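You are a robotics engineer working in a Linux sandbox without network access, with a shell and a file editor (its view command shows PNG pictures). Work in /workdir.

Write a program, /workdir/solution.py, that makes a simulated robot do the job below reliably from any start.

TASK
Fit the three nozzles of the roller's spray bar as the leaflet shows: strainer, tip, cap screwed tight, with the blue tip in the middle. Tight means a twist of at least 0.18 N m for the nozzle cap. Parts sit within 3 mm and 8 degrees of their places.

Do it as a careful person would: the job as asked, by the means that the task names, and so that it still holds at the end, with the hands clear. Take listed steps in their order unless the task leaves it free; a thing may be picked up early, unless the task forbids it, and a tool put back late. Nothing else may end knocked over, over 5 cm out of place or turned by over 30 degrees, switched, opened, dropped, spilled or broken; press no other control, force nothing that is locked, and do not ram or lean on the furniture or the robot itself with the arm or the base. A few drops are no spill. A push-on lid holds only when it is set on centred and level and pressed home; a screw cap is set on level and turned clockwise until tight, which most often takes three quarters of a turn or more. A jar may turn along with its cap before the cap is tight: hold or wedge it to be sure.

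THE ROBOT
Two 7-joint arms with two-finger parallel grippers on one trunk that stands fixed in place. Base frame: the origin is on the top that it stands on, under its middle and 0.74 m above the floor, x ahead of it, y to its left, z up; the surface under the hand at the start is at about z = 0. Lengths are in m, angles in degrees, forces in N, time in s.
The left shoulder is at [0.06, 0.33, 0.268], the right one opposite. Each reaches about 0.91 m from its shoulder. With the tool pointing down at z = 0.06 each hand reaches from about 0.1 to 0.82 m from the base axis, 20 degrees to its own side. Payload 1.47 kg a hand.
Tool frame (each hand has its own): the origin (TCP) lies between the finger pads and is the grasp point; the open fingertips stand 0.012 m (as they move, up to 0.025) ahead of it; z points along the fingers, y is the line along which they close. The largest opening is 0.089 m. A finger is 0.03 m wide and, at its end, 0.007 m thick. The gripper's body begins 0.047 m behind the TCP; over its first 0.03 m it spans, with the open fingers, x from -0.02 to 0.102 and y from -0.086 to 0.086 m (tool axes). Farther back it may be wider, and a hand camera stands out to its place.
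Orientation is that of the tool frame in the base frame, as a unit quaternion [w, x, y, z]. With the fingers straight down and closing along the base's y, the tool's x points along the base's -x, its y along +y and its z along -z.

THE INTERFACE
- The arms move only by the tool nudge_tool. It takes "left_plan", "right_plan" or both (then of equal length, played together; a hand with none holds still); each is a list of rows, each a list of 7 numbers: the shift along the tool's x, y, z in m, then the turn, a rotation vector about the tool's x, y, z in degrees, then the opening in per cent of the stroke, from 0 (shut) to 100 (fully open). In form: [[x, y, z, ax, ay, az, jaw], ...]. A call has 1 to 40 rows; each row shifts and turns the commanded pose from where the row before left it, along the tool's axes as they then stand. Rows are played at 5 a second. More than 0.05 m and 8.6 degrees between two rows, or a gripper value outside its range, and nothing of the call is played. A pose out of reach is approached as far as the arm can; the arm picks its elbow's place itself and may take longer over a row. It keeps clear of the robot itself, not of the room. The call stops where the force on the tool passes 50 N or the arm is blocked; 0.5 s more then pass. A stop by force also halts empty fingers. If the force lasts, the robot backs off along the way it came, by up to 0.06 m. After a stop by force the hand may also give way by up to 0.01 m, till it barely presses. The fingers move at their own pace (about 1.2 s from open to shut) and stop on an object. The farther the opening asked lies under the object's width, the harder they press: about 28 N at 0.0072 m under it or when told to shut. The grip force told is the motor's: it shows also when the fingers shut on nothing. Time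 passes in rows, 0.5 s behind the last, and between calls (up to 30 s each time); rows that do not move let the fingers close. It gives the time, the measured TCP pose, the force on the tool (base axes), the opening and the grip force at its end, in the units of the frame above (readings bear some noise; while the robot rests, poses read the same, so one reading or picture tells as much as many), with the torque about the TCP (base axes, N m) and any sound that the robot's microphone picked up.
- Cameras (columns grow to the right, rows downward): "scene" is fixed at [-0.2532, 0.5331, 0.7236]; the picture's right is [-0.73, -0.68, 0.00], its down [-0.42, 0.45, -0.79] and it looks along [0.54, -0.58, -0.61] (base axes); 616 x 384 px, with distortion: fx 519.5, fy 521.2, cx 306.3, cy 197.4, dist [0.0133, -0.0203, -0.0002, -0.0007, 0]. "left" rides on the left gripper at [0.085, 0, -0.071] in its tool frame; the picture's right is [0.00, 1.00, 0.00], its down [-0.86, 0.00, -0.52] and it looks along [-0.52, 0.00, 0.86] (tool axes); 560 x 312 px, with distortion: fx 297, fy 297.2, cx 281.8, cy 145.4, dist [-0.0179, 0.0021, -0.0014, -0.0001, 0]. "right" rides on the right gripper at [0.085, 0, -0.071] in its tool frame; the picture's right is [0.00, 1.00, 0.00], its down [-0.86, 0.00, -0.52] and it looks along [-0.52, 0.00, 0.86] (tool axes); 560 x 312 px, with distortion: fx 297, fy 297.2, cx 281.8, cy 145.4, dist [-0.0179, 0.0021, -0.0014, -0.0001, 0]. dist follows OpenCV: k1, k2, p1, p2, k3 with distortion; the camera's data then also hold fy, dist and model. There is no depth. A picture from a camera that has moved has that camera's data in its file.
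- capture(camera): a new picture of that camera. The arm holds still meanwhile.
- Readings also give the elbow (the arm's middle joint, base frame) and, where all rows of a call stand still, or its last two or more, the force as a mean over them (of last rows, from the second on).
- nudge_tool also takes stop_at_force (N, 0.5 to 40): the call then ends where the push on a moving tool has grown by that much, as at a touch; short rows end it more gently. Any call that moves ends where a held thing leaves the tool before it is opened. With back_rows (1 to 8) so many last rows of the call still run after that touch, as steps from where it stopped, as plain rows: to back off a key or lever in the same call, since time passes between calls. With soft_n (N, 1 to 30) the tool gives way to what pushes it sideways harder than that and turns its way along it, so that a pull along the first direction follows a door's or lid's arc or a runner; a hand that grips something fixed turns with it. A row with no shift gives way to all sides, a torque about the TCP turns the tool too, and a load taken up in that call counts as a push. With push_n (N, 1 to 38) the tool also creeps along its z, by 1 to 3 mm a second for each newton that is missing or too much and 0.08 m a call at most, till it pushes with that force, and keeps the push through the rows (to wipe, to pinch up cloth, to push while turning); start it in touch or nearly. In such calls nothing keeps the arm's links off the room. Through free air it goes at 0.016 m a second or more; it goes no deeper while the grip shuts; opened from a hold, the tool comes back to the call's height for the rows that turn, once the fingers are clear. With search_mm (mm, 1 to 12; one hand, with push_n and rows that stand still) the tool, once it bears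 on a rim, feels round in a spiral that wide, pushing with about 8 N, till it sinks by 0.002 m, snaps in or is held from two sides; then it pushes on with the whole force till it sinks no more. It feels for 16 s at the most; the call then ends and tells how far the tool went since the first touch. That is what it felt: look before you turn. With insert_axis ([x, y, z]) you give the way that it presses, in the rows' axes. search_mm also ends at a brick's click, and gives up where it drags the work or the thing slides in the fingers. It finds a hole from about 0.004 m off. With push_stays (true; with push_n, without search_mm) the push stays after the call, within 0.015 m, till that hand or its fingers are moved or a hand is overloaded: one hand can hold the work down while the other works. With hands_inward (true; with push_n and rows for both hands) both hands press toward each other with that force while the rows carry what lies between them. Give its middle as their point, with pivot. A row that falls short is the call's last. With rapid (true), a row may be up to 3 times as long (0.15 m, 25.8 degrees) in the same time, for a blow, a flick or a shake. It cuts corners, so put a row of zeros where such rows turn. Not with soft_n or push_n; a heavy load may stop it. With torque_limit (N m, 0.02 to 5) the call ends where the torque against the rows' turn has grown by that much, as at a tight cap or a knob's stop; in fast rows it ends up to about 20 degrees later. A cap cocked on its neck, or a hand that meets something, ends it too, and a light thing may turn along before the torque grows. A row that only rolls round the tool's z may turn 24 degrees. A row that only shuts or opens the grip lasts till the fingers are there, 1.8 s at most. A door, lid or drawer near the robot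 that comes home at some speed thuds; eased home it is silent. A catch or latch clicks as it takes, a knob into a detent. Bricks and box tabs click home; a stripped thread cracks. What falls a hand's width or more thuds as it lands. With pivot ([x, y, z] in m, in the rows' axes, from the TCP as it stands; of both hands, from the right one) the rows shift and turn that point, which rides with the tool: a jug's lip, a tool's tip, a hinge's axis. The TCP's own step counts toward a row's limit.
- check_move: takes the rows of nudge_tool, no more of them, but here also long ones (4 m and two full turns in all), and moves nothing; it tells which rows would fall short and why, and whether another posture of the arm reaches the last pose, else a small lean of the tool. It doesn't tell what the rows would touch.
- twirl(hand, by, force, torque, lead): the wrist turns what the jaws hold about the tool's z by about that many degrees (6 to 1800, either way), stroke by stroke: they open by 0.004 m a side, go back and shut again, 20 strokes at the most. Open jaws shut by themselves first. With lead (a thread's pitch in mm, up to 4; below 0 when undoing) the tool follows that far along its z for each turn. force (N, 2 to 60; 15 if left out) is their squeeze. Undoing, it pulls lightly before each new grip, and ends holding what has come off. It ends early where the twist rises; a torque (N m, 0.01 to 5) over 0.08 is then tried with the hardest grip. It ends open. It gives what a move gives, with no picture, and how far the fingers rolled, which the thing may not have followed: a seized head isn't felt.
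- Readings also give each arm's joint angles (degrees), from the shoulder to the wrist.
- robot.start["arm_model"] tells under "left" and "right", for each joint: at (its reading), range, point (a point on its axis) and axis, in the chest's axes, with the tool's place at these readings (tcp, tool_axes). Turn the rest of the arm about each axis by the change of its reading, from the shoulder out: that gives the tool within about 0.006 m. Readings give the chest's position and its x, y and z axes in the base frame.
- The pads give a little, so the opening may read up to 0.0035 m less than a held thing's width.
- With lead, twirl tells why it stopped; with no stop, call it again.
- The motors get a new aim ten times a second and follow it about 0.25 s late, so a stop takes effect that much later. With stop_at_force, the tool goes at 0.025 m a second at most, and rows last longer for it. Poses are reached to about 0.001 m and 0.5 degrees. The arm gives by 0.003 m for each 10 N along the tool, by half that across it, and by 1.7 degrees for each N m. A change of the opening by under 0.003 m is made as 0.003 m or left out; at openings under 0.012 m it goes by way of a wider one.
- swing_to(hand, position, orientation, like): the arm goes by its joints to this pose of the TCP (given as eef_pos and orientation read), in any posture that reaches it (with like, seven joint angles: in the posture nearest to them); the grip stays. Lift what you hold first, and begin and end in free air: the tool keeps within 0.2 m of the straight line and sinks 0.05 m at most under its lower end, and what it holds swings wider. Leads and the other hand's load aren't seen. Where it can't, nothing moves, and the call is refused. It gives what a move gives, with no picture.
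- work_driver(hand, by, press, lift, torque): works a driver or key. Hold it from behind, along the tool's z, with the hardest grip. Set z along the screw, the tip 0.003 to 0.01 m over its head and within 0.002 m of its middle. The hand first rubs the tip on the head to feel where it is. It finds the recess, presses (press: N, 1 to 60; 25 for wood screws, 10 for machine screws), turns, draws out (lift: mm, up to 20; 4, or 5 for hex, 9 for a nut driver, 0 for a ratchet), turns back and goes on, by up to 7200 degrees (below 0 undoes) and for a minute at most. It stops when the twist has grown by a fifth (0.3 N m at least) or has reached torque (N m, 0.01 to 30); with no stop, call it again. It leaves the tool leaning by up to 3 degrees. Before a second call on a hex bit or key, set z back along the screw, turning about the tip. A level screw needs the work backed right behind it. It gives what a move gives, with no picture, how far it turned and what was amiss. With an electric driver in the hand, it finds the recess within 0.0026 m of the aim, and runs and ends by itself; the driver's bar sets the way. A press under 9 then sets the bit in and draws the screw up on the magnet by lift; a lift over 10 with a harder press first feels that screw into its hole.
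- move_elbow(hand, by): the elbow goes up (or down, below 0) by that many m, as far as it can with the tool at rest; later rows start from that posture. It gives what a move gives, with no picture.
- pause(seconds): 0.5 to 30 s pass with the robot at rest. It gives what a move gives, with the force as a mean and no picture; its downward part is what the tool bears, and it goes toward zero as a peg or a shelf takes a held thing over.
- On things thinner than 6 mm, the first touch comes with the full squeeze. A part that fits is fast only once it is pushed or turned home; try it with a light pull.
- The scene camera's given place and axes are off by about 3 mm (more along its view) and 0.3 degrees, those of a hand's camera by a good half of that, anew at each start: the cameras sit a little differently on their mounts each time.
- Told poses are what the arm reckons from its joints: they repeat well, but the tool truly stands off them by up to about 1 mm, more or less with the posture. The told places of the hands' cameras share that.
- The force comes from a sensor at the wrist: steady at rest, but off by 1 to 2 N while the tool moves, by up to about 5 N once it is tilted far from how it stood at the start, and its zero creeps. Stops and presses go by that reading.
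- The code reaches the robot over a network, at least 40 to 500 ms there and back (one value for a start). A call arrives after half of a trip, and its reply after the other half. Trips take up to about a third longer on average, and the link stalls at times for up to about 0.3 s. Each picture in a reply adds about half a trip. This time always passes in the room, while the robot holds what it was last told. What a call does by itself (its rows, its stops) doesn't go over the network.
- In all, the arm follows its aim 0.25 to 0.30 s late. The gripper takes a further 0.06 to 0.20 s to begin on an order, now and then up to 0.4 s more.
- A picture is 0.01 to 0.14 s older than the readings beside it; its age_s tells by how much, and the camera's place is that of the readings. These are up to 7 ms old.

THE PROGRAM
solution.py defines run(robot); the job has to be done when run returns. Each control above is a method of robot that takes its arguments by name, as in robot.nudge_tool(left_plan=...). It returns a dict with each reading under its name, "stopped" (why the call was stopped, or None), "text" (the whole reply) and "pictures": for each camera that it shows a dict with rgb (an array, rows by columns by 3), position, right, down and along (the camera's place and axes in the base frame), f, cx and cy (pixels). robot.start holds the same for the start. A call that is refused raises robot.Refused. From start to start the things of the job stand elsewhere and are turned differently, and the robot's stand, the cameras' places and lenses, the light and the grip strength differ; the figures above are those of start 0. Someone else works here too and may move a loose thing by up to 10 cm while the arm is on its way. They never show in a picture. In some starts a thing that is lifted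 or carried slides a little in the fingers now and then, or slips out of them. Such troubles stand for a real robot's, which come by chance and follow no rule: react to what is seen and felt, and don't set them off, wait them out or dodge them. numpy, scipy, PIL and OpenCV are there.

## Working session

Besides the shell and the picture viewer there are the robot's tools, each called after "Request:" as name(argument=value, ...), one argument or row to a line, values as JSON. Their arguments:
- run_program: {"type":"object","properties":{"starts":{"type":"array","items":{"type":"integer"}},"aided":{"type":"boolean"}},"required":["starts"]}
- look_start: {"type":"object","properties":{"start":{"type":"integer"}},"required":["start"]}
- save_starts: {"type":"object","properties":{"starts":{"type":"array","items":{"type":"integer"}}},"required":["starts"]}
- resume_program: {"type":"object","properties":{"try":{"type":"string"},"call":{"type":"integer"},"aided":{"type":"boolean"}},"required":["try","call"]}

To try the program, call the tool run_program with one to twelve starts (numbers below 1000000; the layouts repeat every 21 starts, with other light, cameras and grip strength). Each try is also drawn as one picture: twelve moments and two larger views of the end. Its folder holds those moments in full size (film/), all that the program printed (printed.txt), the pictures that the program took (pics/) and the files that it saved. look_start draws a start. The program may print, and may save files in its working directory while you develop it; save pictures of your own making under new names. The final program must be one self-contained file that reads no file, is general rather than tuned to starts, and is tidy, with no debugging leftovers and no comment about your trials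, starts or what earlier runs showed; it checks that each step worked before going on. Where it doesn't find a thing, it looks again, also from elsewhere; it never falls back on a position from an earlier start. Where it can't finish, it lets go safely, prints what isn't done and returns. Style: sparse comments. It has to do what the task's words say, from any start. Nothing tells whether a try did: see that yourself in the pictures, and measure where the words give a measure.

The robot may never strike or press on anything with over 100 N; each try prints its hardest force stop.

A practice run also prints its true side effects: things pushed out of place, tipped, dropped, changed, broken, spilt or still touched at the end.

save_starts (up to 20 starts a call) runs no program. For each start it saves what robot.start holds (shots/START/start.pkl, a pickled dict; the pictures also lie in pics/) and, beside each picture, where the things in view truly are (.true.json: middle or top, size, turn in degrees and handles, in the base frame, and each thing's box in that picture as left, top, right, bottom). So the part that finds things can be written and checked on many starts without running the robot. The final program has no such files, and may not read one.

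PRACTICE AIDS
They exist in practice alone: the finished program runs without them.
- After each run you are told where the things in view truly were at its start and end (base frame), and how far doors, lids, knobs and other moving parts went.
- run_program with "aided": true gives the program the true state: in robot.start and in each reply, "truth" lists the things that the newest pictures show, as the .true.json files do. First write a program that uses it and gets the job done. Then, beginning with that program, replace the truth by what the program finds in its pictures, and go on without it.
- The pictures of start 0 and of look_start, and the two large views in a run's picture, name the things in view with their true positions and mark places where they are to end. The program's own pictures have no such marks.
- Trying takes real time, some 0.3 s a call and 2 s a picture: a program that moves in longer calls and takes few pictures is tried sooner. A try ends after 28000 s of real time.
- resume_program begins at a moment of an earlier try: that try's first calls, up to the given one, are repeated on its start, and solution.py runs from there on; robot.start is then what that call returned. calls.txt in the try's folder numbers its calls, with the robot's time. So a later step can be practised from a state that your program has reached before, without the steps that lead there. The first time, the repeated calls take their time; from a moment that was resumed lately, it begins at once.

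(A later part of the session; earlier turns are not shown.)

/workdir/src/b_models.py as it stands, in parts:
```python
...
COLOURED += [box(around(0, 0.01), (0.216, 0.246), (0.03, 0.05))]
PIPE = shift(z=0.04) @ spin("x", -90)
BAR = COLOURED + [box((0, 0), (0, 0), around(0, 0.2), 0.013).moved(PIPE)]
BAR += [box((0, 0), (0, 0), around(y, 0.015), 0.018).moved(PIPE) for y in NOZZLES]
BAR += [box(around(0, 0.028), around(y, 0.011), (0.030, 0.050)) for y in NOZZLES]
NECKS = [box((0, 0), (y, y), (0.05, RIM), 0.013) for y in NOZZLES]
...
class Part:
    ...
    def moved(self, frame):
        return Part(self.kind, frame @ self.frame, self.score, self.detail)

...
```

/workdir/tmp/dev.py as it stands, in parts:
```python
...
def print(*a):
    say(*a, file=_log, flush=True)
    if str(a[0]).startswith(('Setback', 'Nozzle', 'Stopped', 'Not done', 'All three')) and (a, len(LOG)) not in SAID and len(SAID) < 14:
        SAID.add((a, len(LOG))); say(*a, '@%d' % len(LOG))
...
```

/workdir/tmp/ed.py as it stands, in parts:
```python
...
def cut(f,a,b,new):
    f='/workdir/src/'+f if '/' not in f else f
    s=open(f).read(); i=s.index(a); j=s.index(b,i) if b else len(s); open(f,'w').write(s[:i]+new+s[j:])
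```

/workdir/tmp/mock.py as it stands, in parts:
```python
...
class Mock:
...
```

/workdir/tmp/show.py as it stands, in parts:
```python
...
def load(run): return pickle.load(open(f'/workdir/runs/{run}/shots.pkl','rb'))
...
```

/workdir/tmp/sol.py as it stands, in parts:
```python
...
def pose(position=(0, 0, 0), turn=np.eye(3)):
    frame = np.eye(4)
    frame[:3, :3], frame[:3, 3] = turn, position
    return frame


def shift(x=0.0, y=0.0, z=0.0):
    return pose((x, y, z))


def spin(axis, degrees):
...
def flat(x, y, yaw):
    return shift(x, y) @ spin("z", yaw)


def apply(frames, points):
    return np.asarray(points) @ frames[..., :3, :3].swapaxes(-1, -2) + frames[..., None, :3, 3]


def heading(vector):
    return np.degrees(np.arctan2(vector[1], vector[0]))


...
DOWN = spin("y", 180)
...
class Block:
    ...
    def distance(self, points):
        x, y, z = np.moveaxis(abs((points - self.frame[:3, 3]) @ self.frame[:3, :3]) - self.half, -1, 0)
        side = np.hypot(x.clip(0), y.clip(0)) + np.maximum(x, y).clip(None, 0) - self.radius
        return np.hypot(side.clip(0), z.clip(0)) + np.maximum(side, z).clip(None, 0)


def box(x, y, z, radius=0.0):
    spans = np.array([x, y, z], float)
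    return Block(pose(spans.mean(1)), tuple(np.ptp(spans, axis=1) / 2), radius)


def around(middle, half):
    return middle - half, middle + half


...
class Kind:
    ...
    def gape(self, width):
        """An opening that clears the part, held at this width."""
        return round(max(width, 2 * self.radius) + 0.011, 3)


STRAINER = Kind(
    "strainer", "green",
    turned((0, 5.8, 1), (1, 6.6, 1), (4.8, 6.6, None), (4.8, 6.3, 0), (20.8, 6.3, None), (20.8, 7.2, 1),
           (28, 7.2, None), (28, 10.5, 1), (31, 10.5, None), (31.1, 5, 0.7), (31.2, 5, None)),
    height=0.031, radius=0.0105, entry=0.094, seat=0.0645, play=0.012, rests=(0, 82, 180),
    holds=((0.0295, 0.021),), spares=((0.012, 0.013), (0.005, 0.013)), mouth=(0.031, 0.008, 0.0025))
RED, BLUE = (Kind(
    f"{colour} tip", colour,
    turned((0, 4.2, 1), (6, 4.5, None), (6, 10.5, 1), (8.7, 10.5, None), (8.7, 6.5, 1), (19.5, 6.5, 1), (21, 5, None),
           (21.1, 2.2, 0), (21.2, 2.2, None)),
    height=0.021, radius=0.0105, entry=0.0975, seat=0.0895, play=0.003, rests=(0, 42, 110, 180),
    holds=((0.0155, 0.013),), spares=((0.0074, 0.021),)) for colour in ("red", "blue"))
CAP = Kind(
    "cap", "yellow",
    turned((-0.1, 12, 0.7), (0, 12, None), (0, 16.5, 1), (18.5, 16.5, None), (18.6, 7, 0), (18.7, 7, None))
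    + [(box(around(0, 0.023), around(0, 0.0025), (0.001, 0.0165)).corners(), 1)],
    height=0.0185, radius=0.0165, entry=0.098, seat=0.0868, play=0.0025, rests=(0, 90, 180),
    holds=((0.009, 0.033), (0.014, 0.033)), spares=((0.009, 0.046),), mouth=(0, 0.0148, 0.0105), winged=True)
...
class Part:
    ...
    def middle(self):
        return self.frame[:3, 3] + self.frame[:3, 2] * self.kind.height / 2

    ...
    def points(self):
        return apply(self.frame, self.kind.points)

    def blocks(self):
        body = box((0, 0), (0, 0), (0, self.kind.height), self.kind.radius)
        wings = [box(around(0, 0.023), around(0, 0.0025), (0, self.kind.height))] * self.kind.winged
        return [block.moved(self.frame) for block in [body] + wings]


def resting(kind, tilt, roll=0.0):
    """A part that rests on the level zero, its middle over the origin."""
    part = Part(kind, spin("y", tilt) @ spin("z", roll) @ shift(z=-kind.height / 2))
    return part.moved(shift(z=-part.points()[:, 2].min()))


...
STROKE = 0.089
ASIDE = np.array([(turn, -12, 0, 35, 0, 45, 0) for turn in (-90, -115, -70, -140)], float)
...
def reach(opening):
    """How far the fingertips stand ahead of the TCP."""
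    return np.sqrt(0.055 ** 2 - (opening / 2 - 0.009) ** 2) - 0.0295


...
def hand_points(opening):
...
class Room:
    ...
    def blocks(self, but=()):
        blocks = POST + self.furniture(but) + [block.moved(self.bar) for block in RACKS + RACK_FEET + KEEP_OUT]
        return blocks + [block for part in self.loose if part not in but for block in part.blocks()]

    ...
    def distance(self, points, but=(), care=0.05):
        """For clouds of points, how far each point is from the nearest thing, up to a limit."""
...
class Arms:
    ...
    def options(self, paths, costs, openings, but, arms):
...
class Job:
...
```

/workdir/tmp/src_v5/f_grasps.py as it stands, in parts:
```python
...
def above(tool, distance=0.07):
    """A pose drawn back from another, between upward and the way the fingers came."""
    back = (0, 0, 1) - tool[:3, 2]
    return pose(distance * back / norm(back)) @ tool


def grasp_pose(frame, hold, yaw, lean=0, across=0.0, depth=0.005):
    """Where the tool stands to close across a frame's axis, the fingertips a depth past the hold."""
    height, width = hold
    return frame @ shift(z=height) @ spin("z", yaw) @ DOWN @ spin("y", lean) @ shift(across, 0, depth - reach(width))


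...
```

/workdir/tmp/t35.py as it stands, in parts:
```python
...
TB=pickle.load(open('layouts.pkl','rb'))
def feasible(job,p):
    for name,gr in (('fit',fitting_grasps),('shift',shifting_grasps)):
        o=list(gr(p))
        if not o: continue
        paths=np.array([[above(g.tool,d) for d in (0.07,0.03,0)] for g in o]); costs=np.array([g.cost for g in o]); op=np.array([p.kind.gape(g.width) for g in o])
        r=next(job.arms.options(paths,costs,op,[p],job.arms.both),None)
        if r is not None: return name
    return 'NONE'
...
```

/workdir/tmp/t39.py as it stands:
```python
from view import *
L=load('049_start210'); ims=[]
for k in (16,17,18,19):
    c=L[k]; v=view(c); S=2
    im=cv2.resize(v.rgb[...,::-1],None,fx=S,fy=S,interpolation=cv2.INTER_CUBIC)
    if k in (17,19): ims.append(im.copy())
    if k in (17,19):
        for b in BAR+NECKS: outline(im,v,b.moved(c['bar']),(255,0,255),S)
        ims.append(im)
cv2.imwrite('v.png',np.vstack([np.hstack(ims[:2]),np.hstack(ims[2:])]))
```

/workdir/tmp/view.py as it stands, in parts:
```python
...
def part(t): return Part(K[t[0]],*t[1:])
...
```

View /workdir/tmp/v.png

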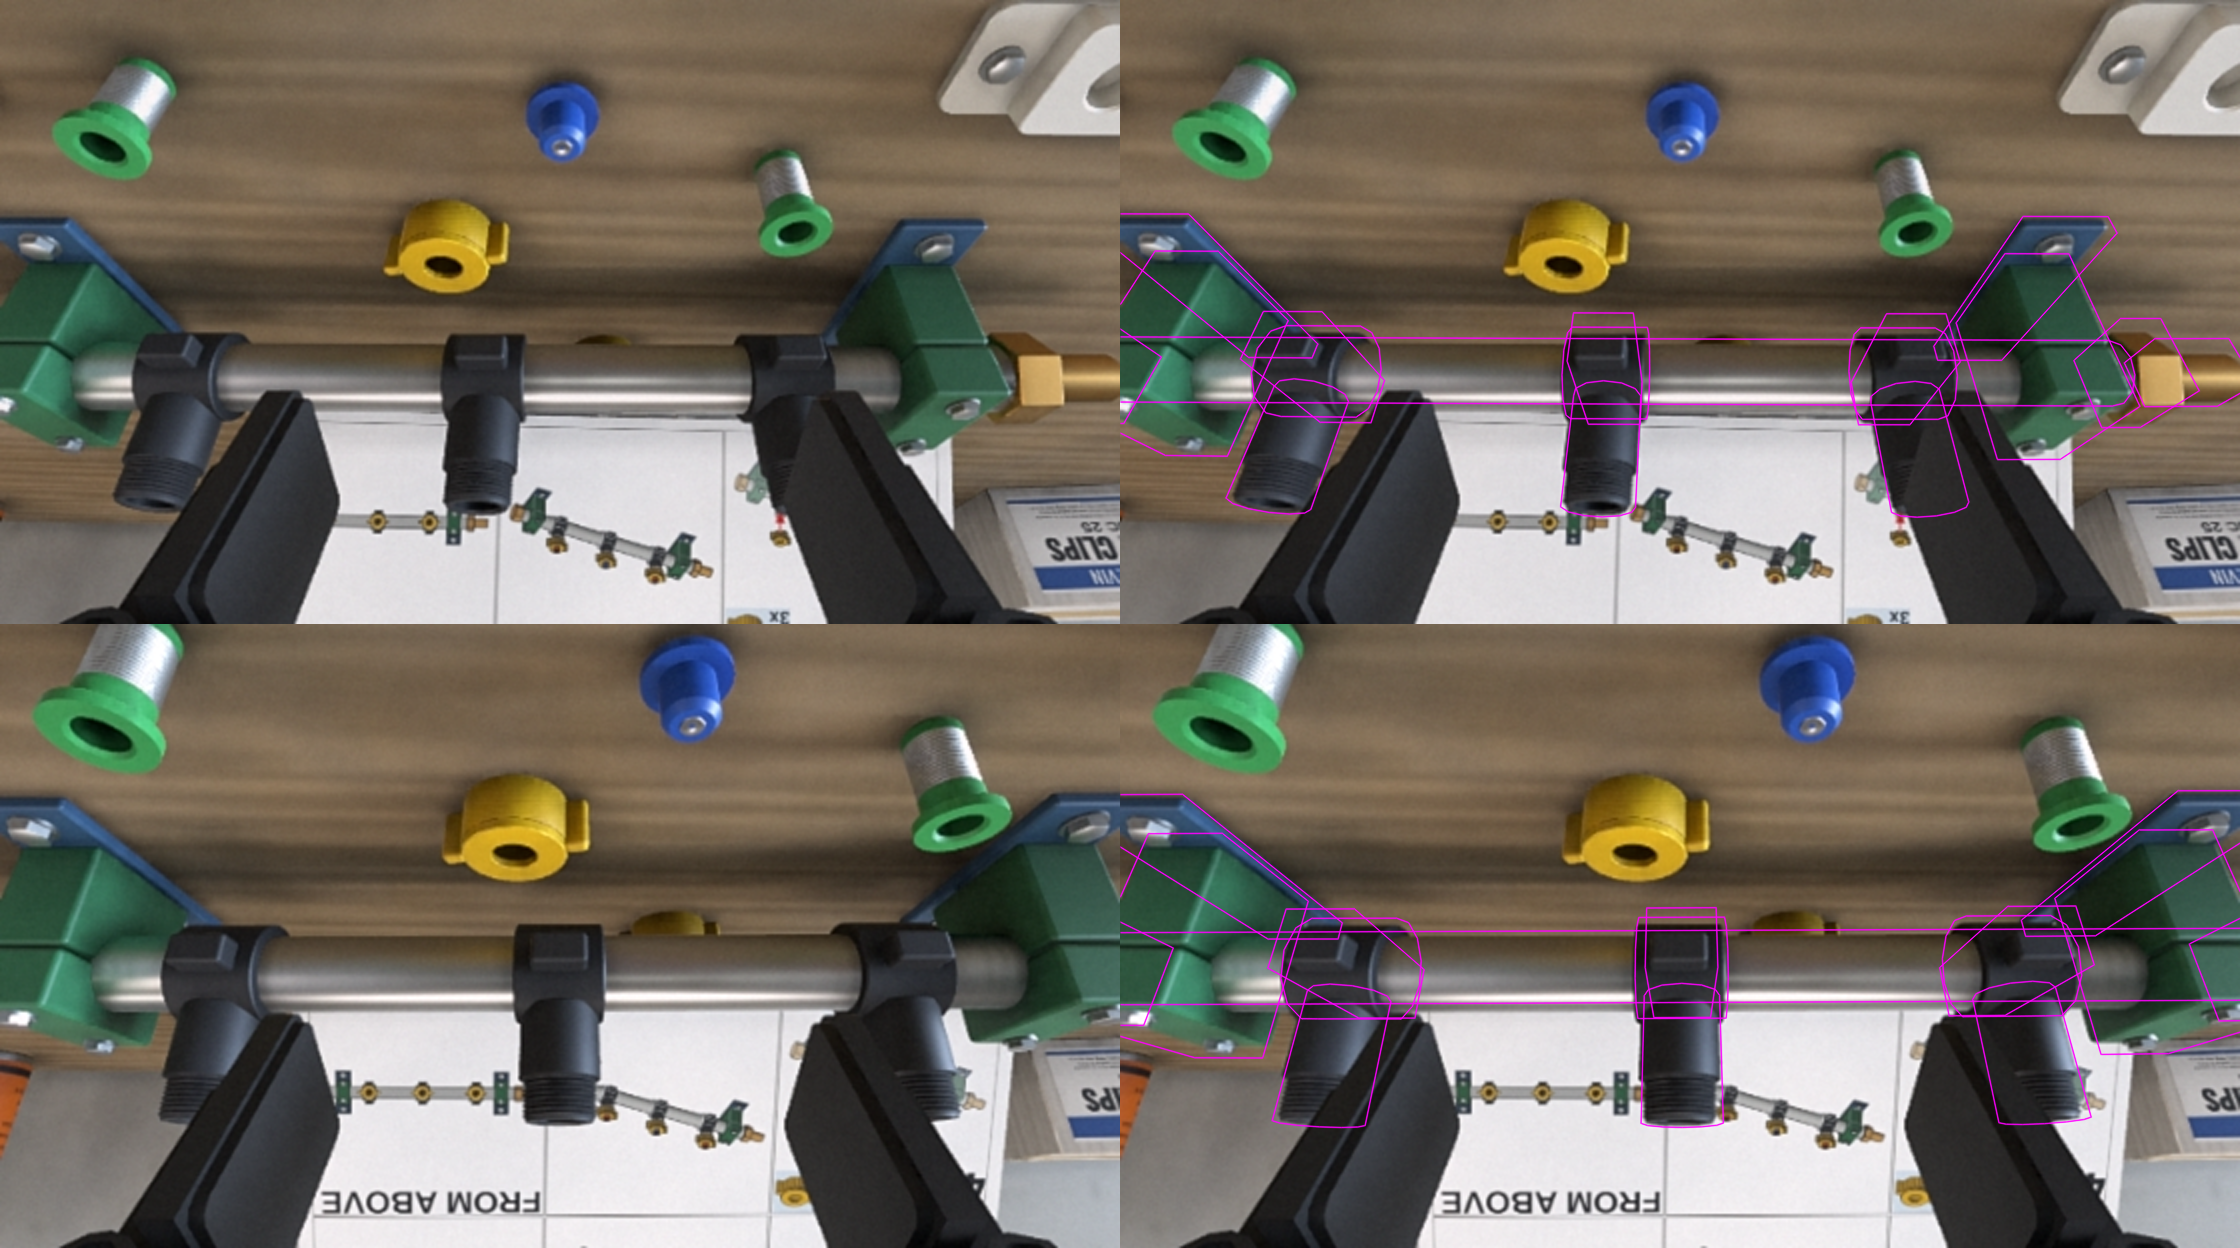

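```bash
cd /workdir/tmp && cat ed.py && python - <<'E'
import re
p='/workdir/src/b_models.py'; s=open(p).read()
s=s.replace('PIPE = shift(z=0.04)','PIPE = shift(z=0.042)').replace('around(y, 0.015), 0.018).moved(PIPE)','around(y, 0.015), 0.017).moved(PIPE)').replace('box(around(0, 0.028), around(y, 0.011), (0.030, 0.050))','box(around(0, 0.027), around(y, 0.01), (0.036, 0.048))')
open(p,'w').write(s)
E
python t39.py; python - <<'E'
import cv2
im=cv2.imread('/workdir/tmp/v.png'); cv2.imwrite('/workdir/tmp/v.png',cv2.resize(im[:,1120:][[*range(250,540),*range(850,1150)]],None,fx=1.5,fy=1.5))
E
```

```text
def sub(f,a,b):
    f='/workdir/src/'+f if '/' not in f else f
    s=open(f).read(); assert s.count(a)==1,(f,a,s.count(a)); open(f,'w').write(s.replace(a,b))
def cut(f,a,b,new):
    f='/workdir/src/'+f if '/' not in f else f
    s=open(f).read(); i=s.index(a); j=s.index(b,i) if b else len(s); open(f,'w').write(s[:i]+new+s[j:])
```

View /workdir/tmp/v.png

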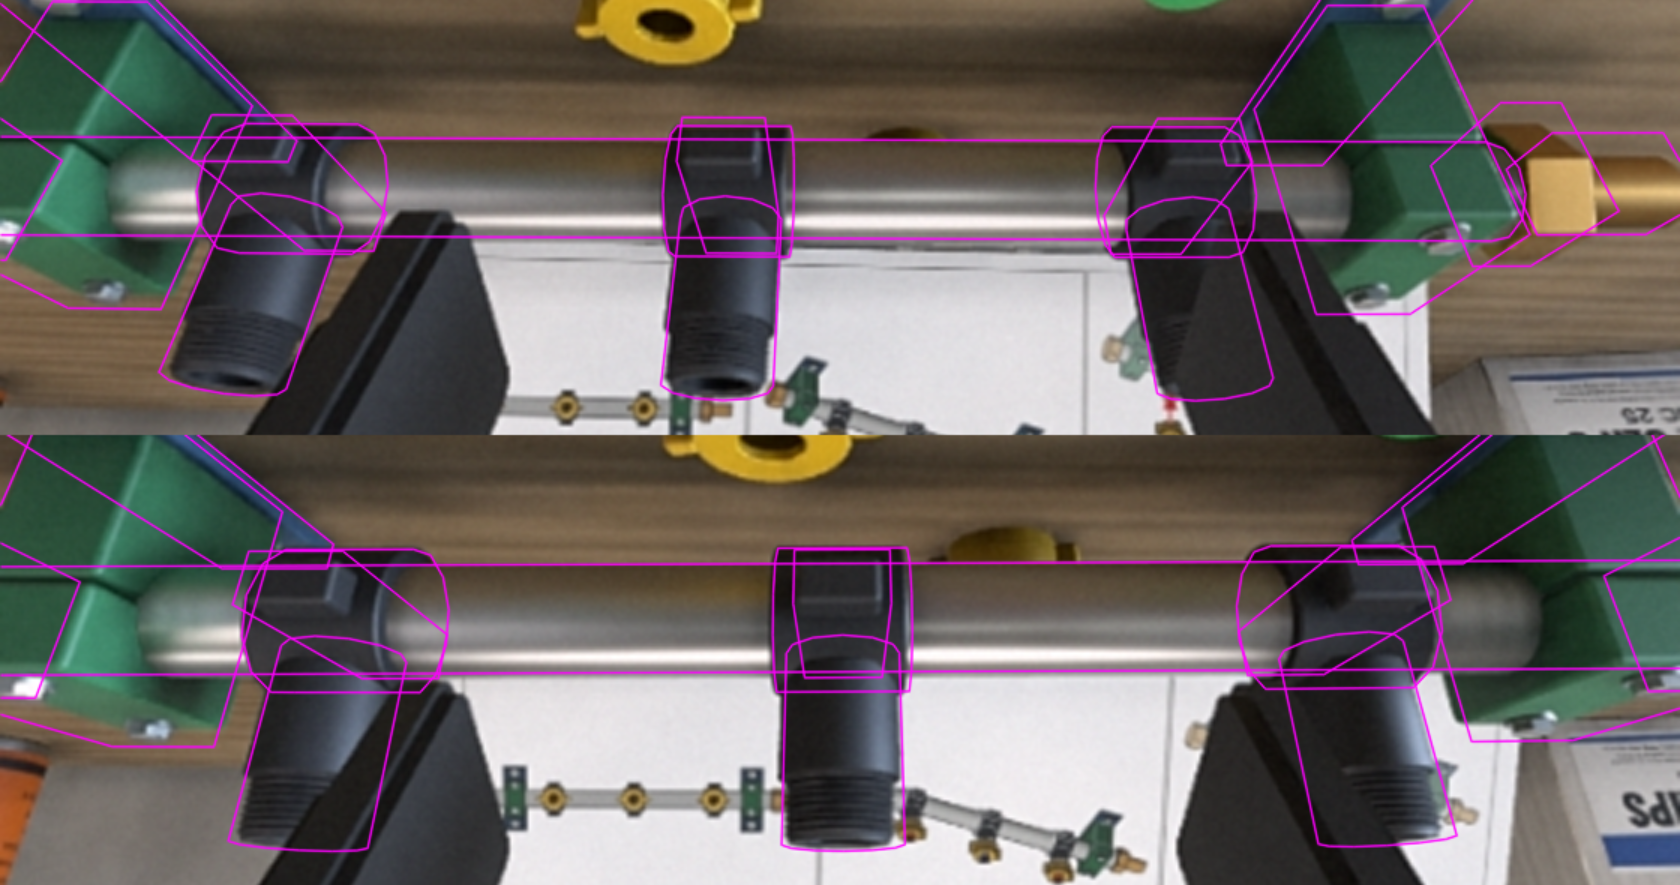

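```bash
cd /workdir/tmp && cat > t40.py <<'E'
from t35 import *
def make(seed,span=0.045):
    rng=np.random.default_rng(seed); n=int(rng.integers(21)); m=Mock(n); job=Job(m); room=job.room; room.bar,room.leaflet=TB[n]
    for a in job.arms.both: a.rest=ASIDE[0]
    while True:
        k=[STRAINER,RED,CAP][rng.integers(3)]
        tilt=0 if k is CAP else 82 if k is STRAINER else rng.choice([0,42,110,110])
        p=resting(k,tilt).moved(room.bar@flat(rng.uniform(-span,span),rng.uniform(-0.15,0.15),rng.uniform(0,360)))
        if min(b.distance(p.points()).min() for b in room.blocks())>0.001: break
    room.loose=[p]
    return job,p,n
def one(seed):
    job,p,n=make(seed); t0=time.time(); f=feasible(job,p); x=apply(inv(job.room.bar),[p.middle])[0]
    return f,seed,n,p.kind.name,round(p.tilt),(x[:2]*1e3).round().astype(int).tolist(),round(time.time()-t0)
if __name__=='__main__':
    R=mp.Pool(2).map(one,range(int(sys.argv[1]),int(sys.argv[2])),1)
    pickle.dump(R,open('under.pkl','wb'))
    for name in ('strainer','red tip','cap'):
        print(name,[(lo,sum(r[0]=='NONE' for r in S),len(S)) for lo in range(-45,45,10) for S in [[r for r in R if r[3]==name and lo<=r[5][0]<lo+10]]])
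E
time OMP_NUM_THREADS=1 python t40.py 0 240
```

```text
Still running in the background as job /tmp/bash_jobs.1000/dca90ea31ed7 (pid 9552).
```

```bash
cat /tmp/bash_jobs.1000/dca90ea31ed7/stdout /tmp/bash_jobs.1000/dca90ea31ed7/stderr; cd /workdir/tmp; python - <<'E'
import pickle
R=pickle.load(open('under.pkl','rb'))
N=[r for r in R if r[0]=='NONE']
print(len(N), sorted(r[-1] for r in N)[::5])
print([ (r[1],r[2],r[3][0],r[4],r[5]) for r in N])
E
```

```text
strainer [(-45, 1, 9), (-35, 0, 6), (-25, 9, 12), (-15, 7, 7), (-5, 6, 11), (5, 8, 8), (15, 4, 4), (25, 1, 8), (35, 1, 6)]
red tip [(-45, 1, 10), (-35, 4, 12), (-25, 6, 6), (-15, 10, 10), (-5, 9, 12), (5, 7, 7), (15, 8, 10), (25, 2, 7), (35, 2, 6)]
cap [(-45, 1, 9), (-35, 4, 10), (-25, 7, 7), (-15, 8, 9), (-5, 6, 11), (5, 8, 11), (15, 11, 11), (25, 5, 12), (35, 1, 8)]

real	19m15.060s
user	37m10.963s
sys	0m33.269s
138 [8, 10, 11, 11, 12, 12, 13, 13, 13, 14, 14, 14, 14, 15, 15, 16, 16, 16, 17, 17, 18, 18, 18, 19, 19, 20, 20, 22]
[(1, 9, 'r', 110, [-32, 135]), (2, 17, 's', 82, [-18, 94]), (4, 15, 'r', 110, [-11, 91]), (6, 9, 'r', 110, [-12, -38]), (7, 19, 'r', 110, [25, -82]), (9, 8, 'c', 0, [-19, 31]), (10, 16, 'c', 0, [-26, 99]), (14, 3, 'c', 0, [-13, 61]), (15, 19, 'c', 0, [28, -47]), (18, 18, 'r', 0, [-20, -125]), (19, 12, 'r', 42, [-20, -132]), (20, 18, 's', 82, [-3, -113]), (23, 0, 'c', 0, [13, -111]), (24, 8, 's', 82, [-9, 22]), (27, 0, 'c', 0, [-17, -114]), (29, 19, 's', 82, [1, 6]), (30, 2, 's', 82, [-6, -122]), (32, 18, 's', 82, [7, -37]), (33, 18, 'r', 42, [37, -74]), (35, 2, 'r', 110, [39, 134]), (36, 8, 's', 82, [-9, 118]), (37, 3, 'c', 0, [15, -129]), (38, 5, 'r', 42, [20, 40]), (40, 11, 'c', 0, [17, 133]), (41, 13, 'r', 110, [-14, 3]), (42, 1, 'c', 0, [-6, 108]), (44, 14, 's', 82, [-22, -28]), (45,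 19, 'r', 110, [24, 94]), (46, 10, 'c', 0, [-38, -68]), (47, 2, 'c', 0, [23, -10]), (48, 2, 'r', 42, [1, 58]), (49, 0, 'r', 110, [-10, 37]), (51, 8, 'c', 0, [-17, -74]), (53, 15, 's', 82, [20, -51]), (54, 6, 's', 82, [2, -126]), (56, 7, 's', 82, [-24, 32]), (57, 1, 'c', 0, [-3, 102]), (60, 3, 's', 82, [-43, -134]), (61, 8, 'r', 110, [15, 63]), (64, 10, 'c', 0, [2, -130]), (66, 19, 'c', 0, [17, -128]), (67, 16, 'r', 110, [1, -61]), (68, 10, 'r', 110, [16, 38]), (70, 13, 'r', 42, [-16, 140]), (78, 15, 'r', 0, [2, 101]), (80, 19, 's', 82, [-25, 41]), (85, 14, 's', 82, [-3, -11]), (86, 20, 'r', 0, [10, -38]), (88, 10, 's', 82, [18, 57]), (89, 18, 'c', 0, [36, 83]), (90, 13, 'r', 0, [2, -24]), (92, 9, 'r', 110, [-13, -50]), (93, 20, 'c', 0, [4, -12]), (95, 9, 'r', 0, [-25, -36]), (96, 17, 'c', 0, [21, 14]), (97, 2, 'c', 0, [-6, 6]), (98, 7, 'c', 0, [-14, -66]), (99, 20, 'r', 110, [1, 142]), (101, 6, 'c', 0, [-13, 85]), (102, 9, 's', 82, [8, 97]), (103, 11, 's', 82, [-25, -95]), (104, 14, 'c', 0, [17, -85]), (108, 0, 'c', 0, [12, -115]), (114, 3, 'c', 0, [-32, -20]), (115, 13, 'c', 0, [9, 13]), (119, 8, 'c', 0, [21, 96]), (122, 18, 'c', 0, [-29, -37]), (124, 18, 'r', 42, [-14, -51]), (126, 6, 's', 82, [40, -130]), (128, 14, 'r', 110, [-6, -29]), (130, 15, 'r', 42, [-17, -28]), (131, 9, 'r', 42, [3, -105]), (132, 17, 's', 82, [27, 74]), (134, 16, 'c', 0, [0, 13]), (137, 10, 'c', 0, [-20, -22]), (138, 13, 'r', 110, [5, 132]), (139, 9, 'r', 110, [-32, -128]), (140, 13, 'c', 0, [11, 62]), (141, 8, 's', 82, [9, -35]), (146, 18, 'c', 0, [-11, -23]), (149, 6, 's', 82, [-22, -84]), (151, 15, 'r', 110, [19, 57]), (152, 14, 's', 82, [-22, -135]), (153, 14, 'c', 0, [4, -117]), (154, 6, 'r', 110, [-27, -90]), (158, 8, 'c', 0, [25, 29]), (159, 18, 'c', 0, [7, -42]), (160, 1, 'r', 42, [-13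, 43]), (161, 20, 'r', 110, [-24, -72]), (162, 11, 's', 82, [-24, 43]), (164, 11, 's', 82, [-13, -40]), (165, 12, 'r', 110, [24, 133]), (167, 16, 's', 82, [13, 22]), (169, 18, 'r', 110, [-4, 62]), (171, 16, 's', 82, [23, 13]), (172, 7, 's', 82, [-12, -24]), (176, 4, 'c', 0, [-32, 129]), (177, 14, 'r', 42, [8, 12]), (178, 11, 's', 82, [9, 91]), (180, 5, 'r', 110, [5, -88]), (181, 14, 'c', 0, [8, -15]), (182, 16, 's', 82, [-16, -7]), (184, 7, 's', 82, [8, 114]), (187, 12, 's', 82, [-13, 1]), (188, 8, 's', 82, [20, 101]), (189, 8, 'r', 110, [-4, 98]), (191, 2, 'c', 0, [26, -120]), (193, 13, 'r', 110, [18, -111]), (197, 19, 'c', 0, [26, 90]), (198, 8, 'c', 0, [29, -124]), (199, 8, 'c', 0, [10, -127]), (201, 6, 'c', 0, [3, -3]), (202, 3, 'r', 42, [28, 56]), (203, 6, 'c', 0, [-14, -124]), (204, 15, 'r', 110, [11, -83]), (205, 11, 'c', 0, [-24, 97]), (207, 2, 's', 82, [0, 115]), (208, 18, 'c', 0, [16, -88]), (209, 14, 's', 82, [8, 56]), (210, 5, 'c', 0, [17, -26]), (212, 0, 'r', 110, [-2, 86]), (213, 3, 'r', 42, [-9, -31]), (214, 0, 's', 82, [-7, -135]), (216, 20, 'c', 0, [21, -45]), (217, 15, 'c', 0, [20, 69]), (218, 12, 'c', 0, [9, 90]), (219, 3, 'c', 0, [-19, 94]), (222, 8, 'r', 42, [20, 110]), (223, 7, 'c', 0, [-8, 53]), (224, 17, 'r', 110, [10, -117]), (225, 18, 'r', 110, [45, -81]), (229, 11, 'r', 110, [-10, 59]), (230, 12, 's', 82, [1, 124]), (232, 13, 'r', 110, [5, -69]), (233, 2, 's', 82, [7, -117]), (235, 14, 'r', 110, [-39, -120]), (236, 11, 'c', 0, [-17, 126]), (237, 16, 'r', 0, [-26, 87])]
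```

```bash
cd /workdir/tmp && cat >> ../src/f_grasps.py <<'E'


def shoves(part, room):
    """Paths on which one tip of the open fingers pushes a part clear of the furniture, with their costs."""
    furniture, things, hand = room.furniture(), room.blocks([part]), hand_points(STROKE)
    column = np.array([(*part.middle[:2], z) for z in (0.02, 0.04, 0.06, 0.08)])

    def freedom(step):
        return np.min([block.distance(column + step) for block in furniture], axis=0).clip(None, 0.04).mean()

    for course, length in product(range(0, 360, 15), (0.012, 0.024, 0.036, 0.048, 0.06)):
        along = spin("z", course)[:3, 0]
        gain = freedom(length * along) - freedom(0)
        trail = np.vstack([part.points() + share * length * along for share in (0.5, 1)])
        if gain < 0.002 or min(block.distance(trail).min() for block in things) < 0:
            continue
        paths, costs = [], []
        for skew, lean, side, aside in product(range(-90, 91, 30), (20, 35, 45, 54), (-90, 90), (0, -0.009, 0.009)):
            back = ((part.middle - part.points()) @ along).max() + 0.004 + 0.0155 * abs(np.sin(np.radians(skew)))
            tip = flat(*part.middle[:2], course) @ shift(-back, aside * np.cos(np.radians(skew)), 0.0025)
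            start = (tip @ spin("z", skew) @ spin("y", -lean) @ shift(STROKE / 2, 0, reach(STROKE) + 0.007 * np.tan(np.radians(lean)))
                     @ spin("z", side) @ DOWN)
            paths.append([start @ shift(z=-0.07), start @ shift(z=-0.03), start,
                          *(pose(share * (length + 0.004) * along) @ start for share in (0.5, 1))])
            costs.append(abs(skew) / 120 + 30 * abs(aside) + 5 * length - 200 * gain)
        free = room.distance(apply(np.array(paths)[:, -1], hand), [part], 0.004).min(1) > 0.003
        yield from ((path, cost) for path, cost, fits in zip(paths, costs, free) if fits)
E
cat > t41.py <<'E'
from t40 import *
def first(job,p,paths,costs,op):
    paths=np.array(paths); costs=np.array(costs); op=np.broadcast_to(op,costs.shape); ok=np.zeros(len(paths),bool)
    for o in np.unique(op):
        s=op==o; ok[s]=job.room.distance(apply(paths[s,-1],hand_points(o)),[p],0.004).min(1)>0.003
    if not ok.any(): return None
    r=next(job.arms.options(paths[ok],costs[ok],op[ok],[p],job.arms.both),None)
    return None if r is None else np.flatnonzero(ok)[r[2]]
def feasible(job,p):
    for gr in (fitting_grasps,shifting_grasps):
        o=list(gr(p))
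        if o and first(job,p,[[above(g.tool,d) for d in (0.07,0.03,0)] for g in o],[g.cost for g in o],np.array([p.kind.gape(g.width) for g in o])) is not None: return True
    return False
def at(job,p): return tuple((apply(inv(job.room.bar),[p.middle])[0,:2]*1e3).round().astype(int).tolist())
def one(seed):
    job,p,n=make(seed); t0=time.time(); trail=[at(job,p)]
    for k in range(4):
        S=list(shoves(p,job.room))
        i=first(job,p,*zip(*S),STROKE) if S else None
        if i is None: return 'stuck',seed,n,p.kind.name,trail,len(S),round(time.time()-t0)
        path=S[i][0]; d=path[-1][:3,3]-path[2][:3,3]; p=p.moved(pose(d*(1-0.004/norm(d)))); job.room.loose=[p]; trail.append(at(job,p))
        if feasible(job,p): return 'ok',seed,n,p.kind.name,trail,len(S),round(time.time()-t0)
    return 'many',seed,n,p.kind.name,trail,len(S),round(time.time()-t0)
if __name__=='__main__':
    N=[r[1] for r in pickle.load(open('under.pkl','rb')) if r[0]=='NONE'][int(sys.argv[1]):int(sys.argv[2])]
    R=mp.Pool(2).map(one,N,1)
    import collections; print(collections.Counter(r[0] for r in R))
    for r in R:
        if len(sys.argv)>3 or r[0]!='ok': print(*r)
E
time OMP_NUM_THREADS=1 python t41.py 0 30 v
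```

```text
Counter({'ok': 18, 'stuck': 12})
stuck 1 9 red tip [(-32, 135)] 491 10
ok 2 17 strainer [(-18, 94), (-29, 88), (-29, 76)] 650 20
ok 4 15 red tip [(-11, 91), (-22, 85), (-34, 38)] 513 19
ok 6 9 red tip [(-12, -38), (35, -50)] 439 9
ok 7 19 red tip [(25, -82), (42, -65)] 16 6
ok 9 8 cap [(-19, 31), (-43, 72)] 508 8
stuck 10 16 cap [(-26, 99)] 535 10
ok 14 3 cap [(-13, 61), (34, 73)] 470 9
ok 15 19 cap [(28, -47), (40, -47)] 90 2
stuck 18 18 red tip [(-20, -125), (32, -95)] 0 11
stuck 19 12 red tip [(-20, -132), (-29, -140)] 254 11
stuck 20 18 strainer [(-3, -113), (38, -90)] 0 12
ok 23 0 cap [(13, -111), (44, -93)] 793 7
ok 24 8 strainer [(-9, 22), (-39, 74)] 921 10
ok 27 0 cap [(-17, -114), (35, -84)] 583 10
stuck 29 19 strainer [(1, 6), (31, -46), (42, -49)] 0 17
ok 30 2 strainer [(-6, -122), (35, -98)] 715 10
stuck 32 18 strainer [(7, -37), (43, -37)] 0 8
stuck 33 18 red tip [(37, -74)] 0 0
stuck 35 2 red tip [(39, 134)] 27 3
ok 36 8 strainer [(-9, 118), (43, 88)] 720 10
stuck 37 3 cap [(15, -129), (26, -126)] 33 8
ok 38 5 red tip [(20, 40), (41, 52)] 412 8
stuck 40 11 cap [(17, 133), (29, 136)] 170 9
ok 41 13 red tip [(-14, 3), (-44, -49)] 1179 11
ok 42 1 cap [(-6, 108), (20, 82), (30, 88)] 523 19
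ok 44 14 strainer [(-22, -28), (-46, -70)] 590 8
stuck 45 19 red tip [(24, 94)] 13 4
ok 46 10 cap [(-38, -68), (-44, -79)] 668 7
ok 47 2 cap [(23, -10), (33, -16), (49, -74)] 141 12
real	2m28.498s
user	4m19.224s
sys	0m6.373s
```

```bash
cd /workdir/tmp && cat > t42.py <<'E'
from t41 import *
for n in range(21):
    bar,leaf=TB[n]; L=inv(bar)@leaf
    print(n,'bar',bar[:2,3].round(2),round(heading(bar[:,0])),'leaflet',L[:2,3].round(3),round(heading(L[:,0])))
E
python t42.py
```

```text
0 bar [0.33 0.  ] 0 leaflet [0.126 0.059] -4
1 bar [ 0.38 -0.12] 45 leaflet [ 0.144 -0.034] -20
2 bar [ 0.33 -0.05] 0 leaflet [ 0.104 -0.08 ] 10
3 bar [ 0.33 -0.1 ] 0 leaflet [0.078 0.118] -12
4 bar [ 0.33 -0.05] 0 leaflet [0.155 0.08 ] 15
5 bar [ 0.33 -0.1 ] 0 leaflet [0.115 0.005] -7
6 bar [ 0.44 -0.19] 45 leaflet [ 0.132 -0.043] 14
7 bar [ 0.33 -0.05] 0 leaflet [0.042 0.064] -6
8 bar [0.33 0.1 ] 0 leaflet [0.121 0.027] -6
9 bar [ 0.33 -0.2 ] 0 leaflet [ 0.09 -0.04] -11
10 bar [ 0.33 -0.15] 0 leaflet [ 0.096 -0.033] -13
11 bar [0.45 0.19] -45 leaflet [0.16  0.053] 1
12 bar [ 0.33 -0.1 ] 0 leaflet [ 0.115 -0.066] 18
13 bar [0.45 0.19] -45 leaflet [0.085 0.095] -15
14 bar [ 0.28 -0.15] 0 leaflet [ 0.087 -0.078] -8
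15 bar [ 0.33 -0.05] 0 leaflet [ 0.145 -0.005] -17
16 bar [0.33 0.  ] 0 leaflet [0.105 0.11 ] -10
17 bar [ 0.28 -0.15] 0 leaflet [0.14  0.025] -6
18 bar [ 0.33 -0.05] 0 leaflet [ 0.06  -0.008] -2
19 bar [ 0.37 -0.19] 45 leaflet [ 0.063 -0.028] 3
20 bar [0.37 0.12] -45 leaflet [0.146 0.038] 1
```

```bash
cd /workdir/tmp && python - <<'E'
from ed import *
cut('f_grasps.py','def shoves(',None,'''def shoves(part, room):
    """Paths on which one tip of the open fingers pushes a part clear of the furniture, with their costs."""
    furniture, things = room.furniture(), room.blocks([part])
    column = np.array([(*part.middle[:2], z) for z in (0.02, 0.04, 0.06, 0.08)])
    probes = np.array([grasp_pose(shift(*part.middle[:2]), (0.009, 0.02), yaw, lean)
                       for yaw, lean in product(range(0, 360, 30), (-15, 0, 15))])

    def fitting(tools, opening):
        return room.distance(apply(tools, hand_points(opening)), [part], 0.004).min(1) > 0.003

    def freedom(step):
        space = np.min([block.distance(column + step) for block in furniture], axis=0).clip(None, 0.04).mean()
        return 100 * space + 4 * np.sqrt(fitting(pose(step) @ probes, part.kind.gape(0)).mean())

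    before = freedom(np.zeros(3))
    for course, length in product(range(0, 360, 15), (0.012, 0.024, 0.036, 0.048, 0.06, 0.075)):
        along = spin("z", course)[:3, 0]
        trail = np.vstack([part.points() + share * length * along for share in (0.5, 1)])
        if min(block.distance(trail).min() for block in things) < 0 or (gain := freedom(length * along) - before) < 0.2:
            continue
        paths, costs = [], []
        for skew, lean, side, aside in product(range(-90, 91, 30), (20, 35, 45, 54), (-90, 90), (0, -0.009, 0.009)):
            back = ((part.middle - part.points()) @ along).max() + 0.004 + 0.0155 * abs(np.sin(np.radians(skew)))
            tip = flat(*part.middle[:2], course) @ shift(-back, aside * np.cos(np.radians(skew)), 0.0025)
            start = (tip @ spin("z", skew) @ spin("y", -lean) @ shift(STROKE / 2, 0, reach(STROKE) + 0.007 * np.tan(np.radians(lean)))
                     @ spin("z", side) @ DOWN)
            paths.append([start @ shift(z=-0.07), start @ shift(z=-0.03), start,
                          *(pose(share * (length + 0.004) * along) @ start for share in (0.5, 1))])
            costs.append(abs(skew) / 120 + 30 * abs(aside) + 5 * length - gain)
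        free = fitting(np.array(paths)[:, -1], STROKE)
        yield from ((path, cost) for path, cost, fits in zip(paths, costs, free) if fits)
''')
E
time OMP_NUM_THREADS=1 python t41.py 0 70
```

```text
Counter({'ok': 50, 'stuck': 20})
stuck 1 9 red tip [(-32, 135)] 754 14
stuck 10 16 cap [(-26, 99), (-26, 111)] 715 28
stuck 20 18 strainer [(-3, -113), (38, -90)] 0 16
stuck 29 19 strainer [(1, 6), (31, -46), (39, -38)] 0 22
stuck 32 18 strainer [(7, -37), (43, -37)] 0 13
stuck 33 18 red tip [(37, -74)] 0 2
stuck 35 2 red tip [(39, 134)] 34 4
stuck 37 3 cap [(15, -129), (26, -126)] 41 11
stuck 40 11 cap [(17, 133), (29, 136)] 494 14
stuck 45 19 red tip [(24, 94)] 25 6
stuck 64 10 cap [(2, -130), (14, -130), (26, -130)] 10 19
stuck 66 19 cap [(17, -128), (26, -137)] 1 10
stuck 70 13 red tip [(-16, 140)] 258 7
stuck 89 18 cap [(36, 83), (42, 94)] 0 6
stuck 90 13 red tip [(2, -24), (26, -66), (34, -58)] 0 21
stuck 98 7 cap [(-14, -66)] 248 8
stuck 99 20 red tip [(1, 142)] 253 7
stuck 103 11 strainer [(-25, -95)] 986 16
stuck 108 0 cap [(12, -115), (29, -132)] 302 20
stuck 124 18 red tip [(-14, -51), (34, -51), (45, -45)] 0 18
real	8m19.012s
user	15m15.833s
sys	0m13.356s
```

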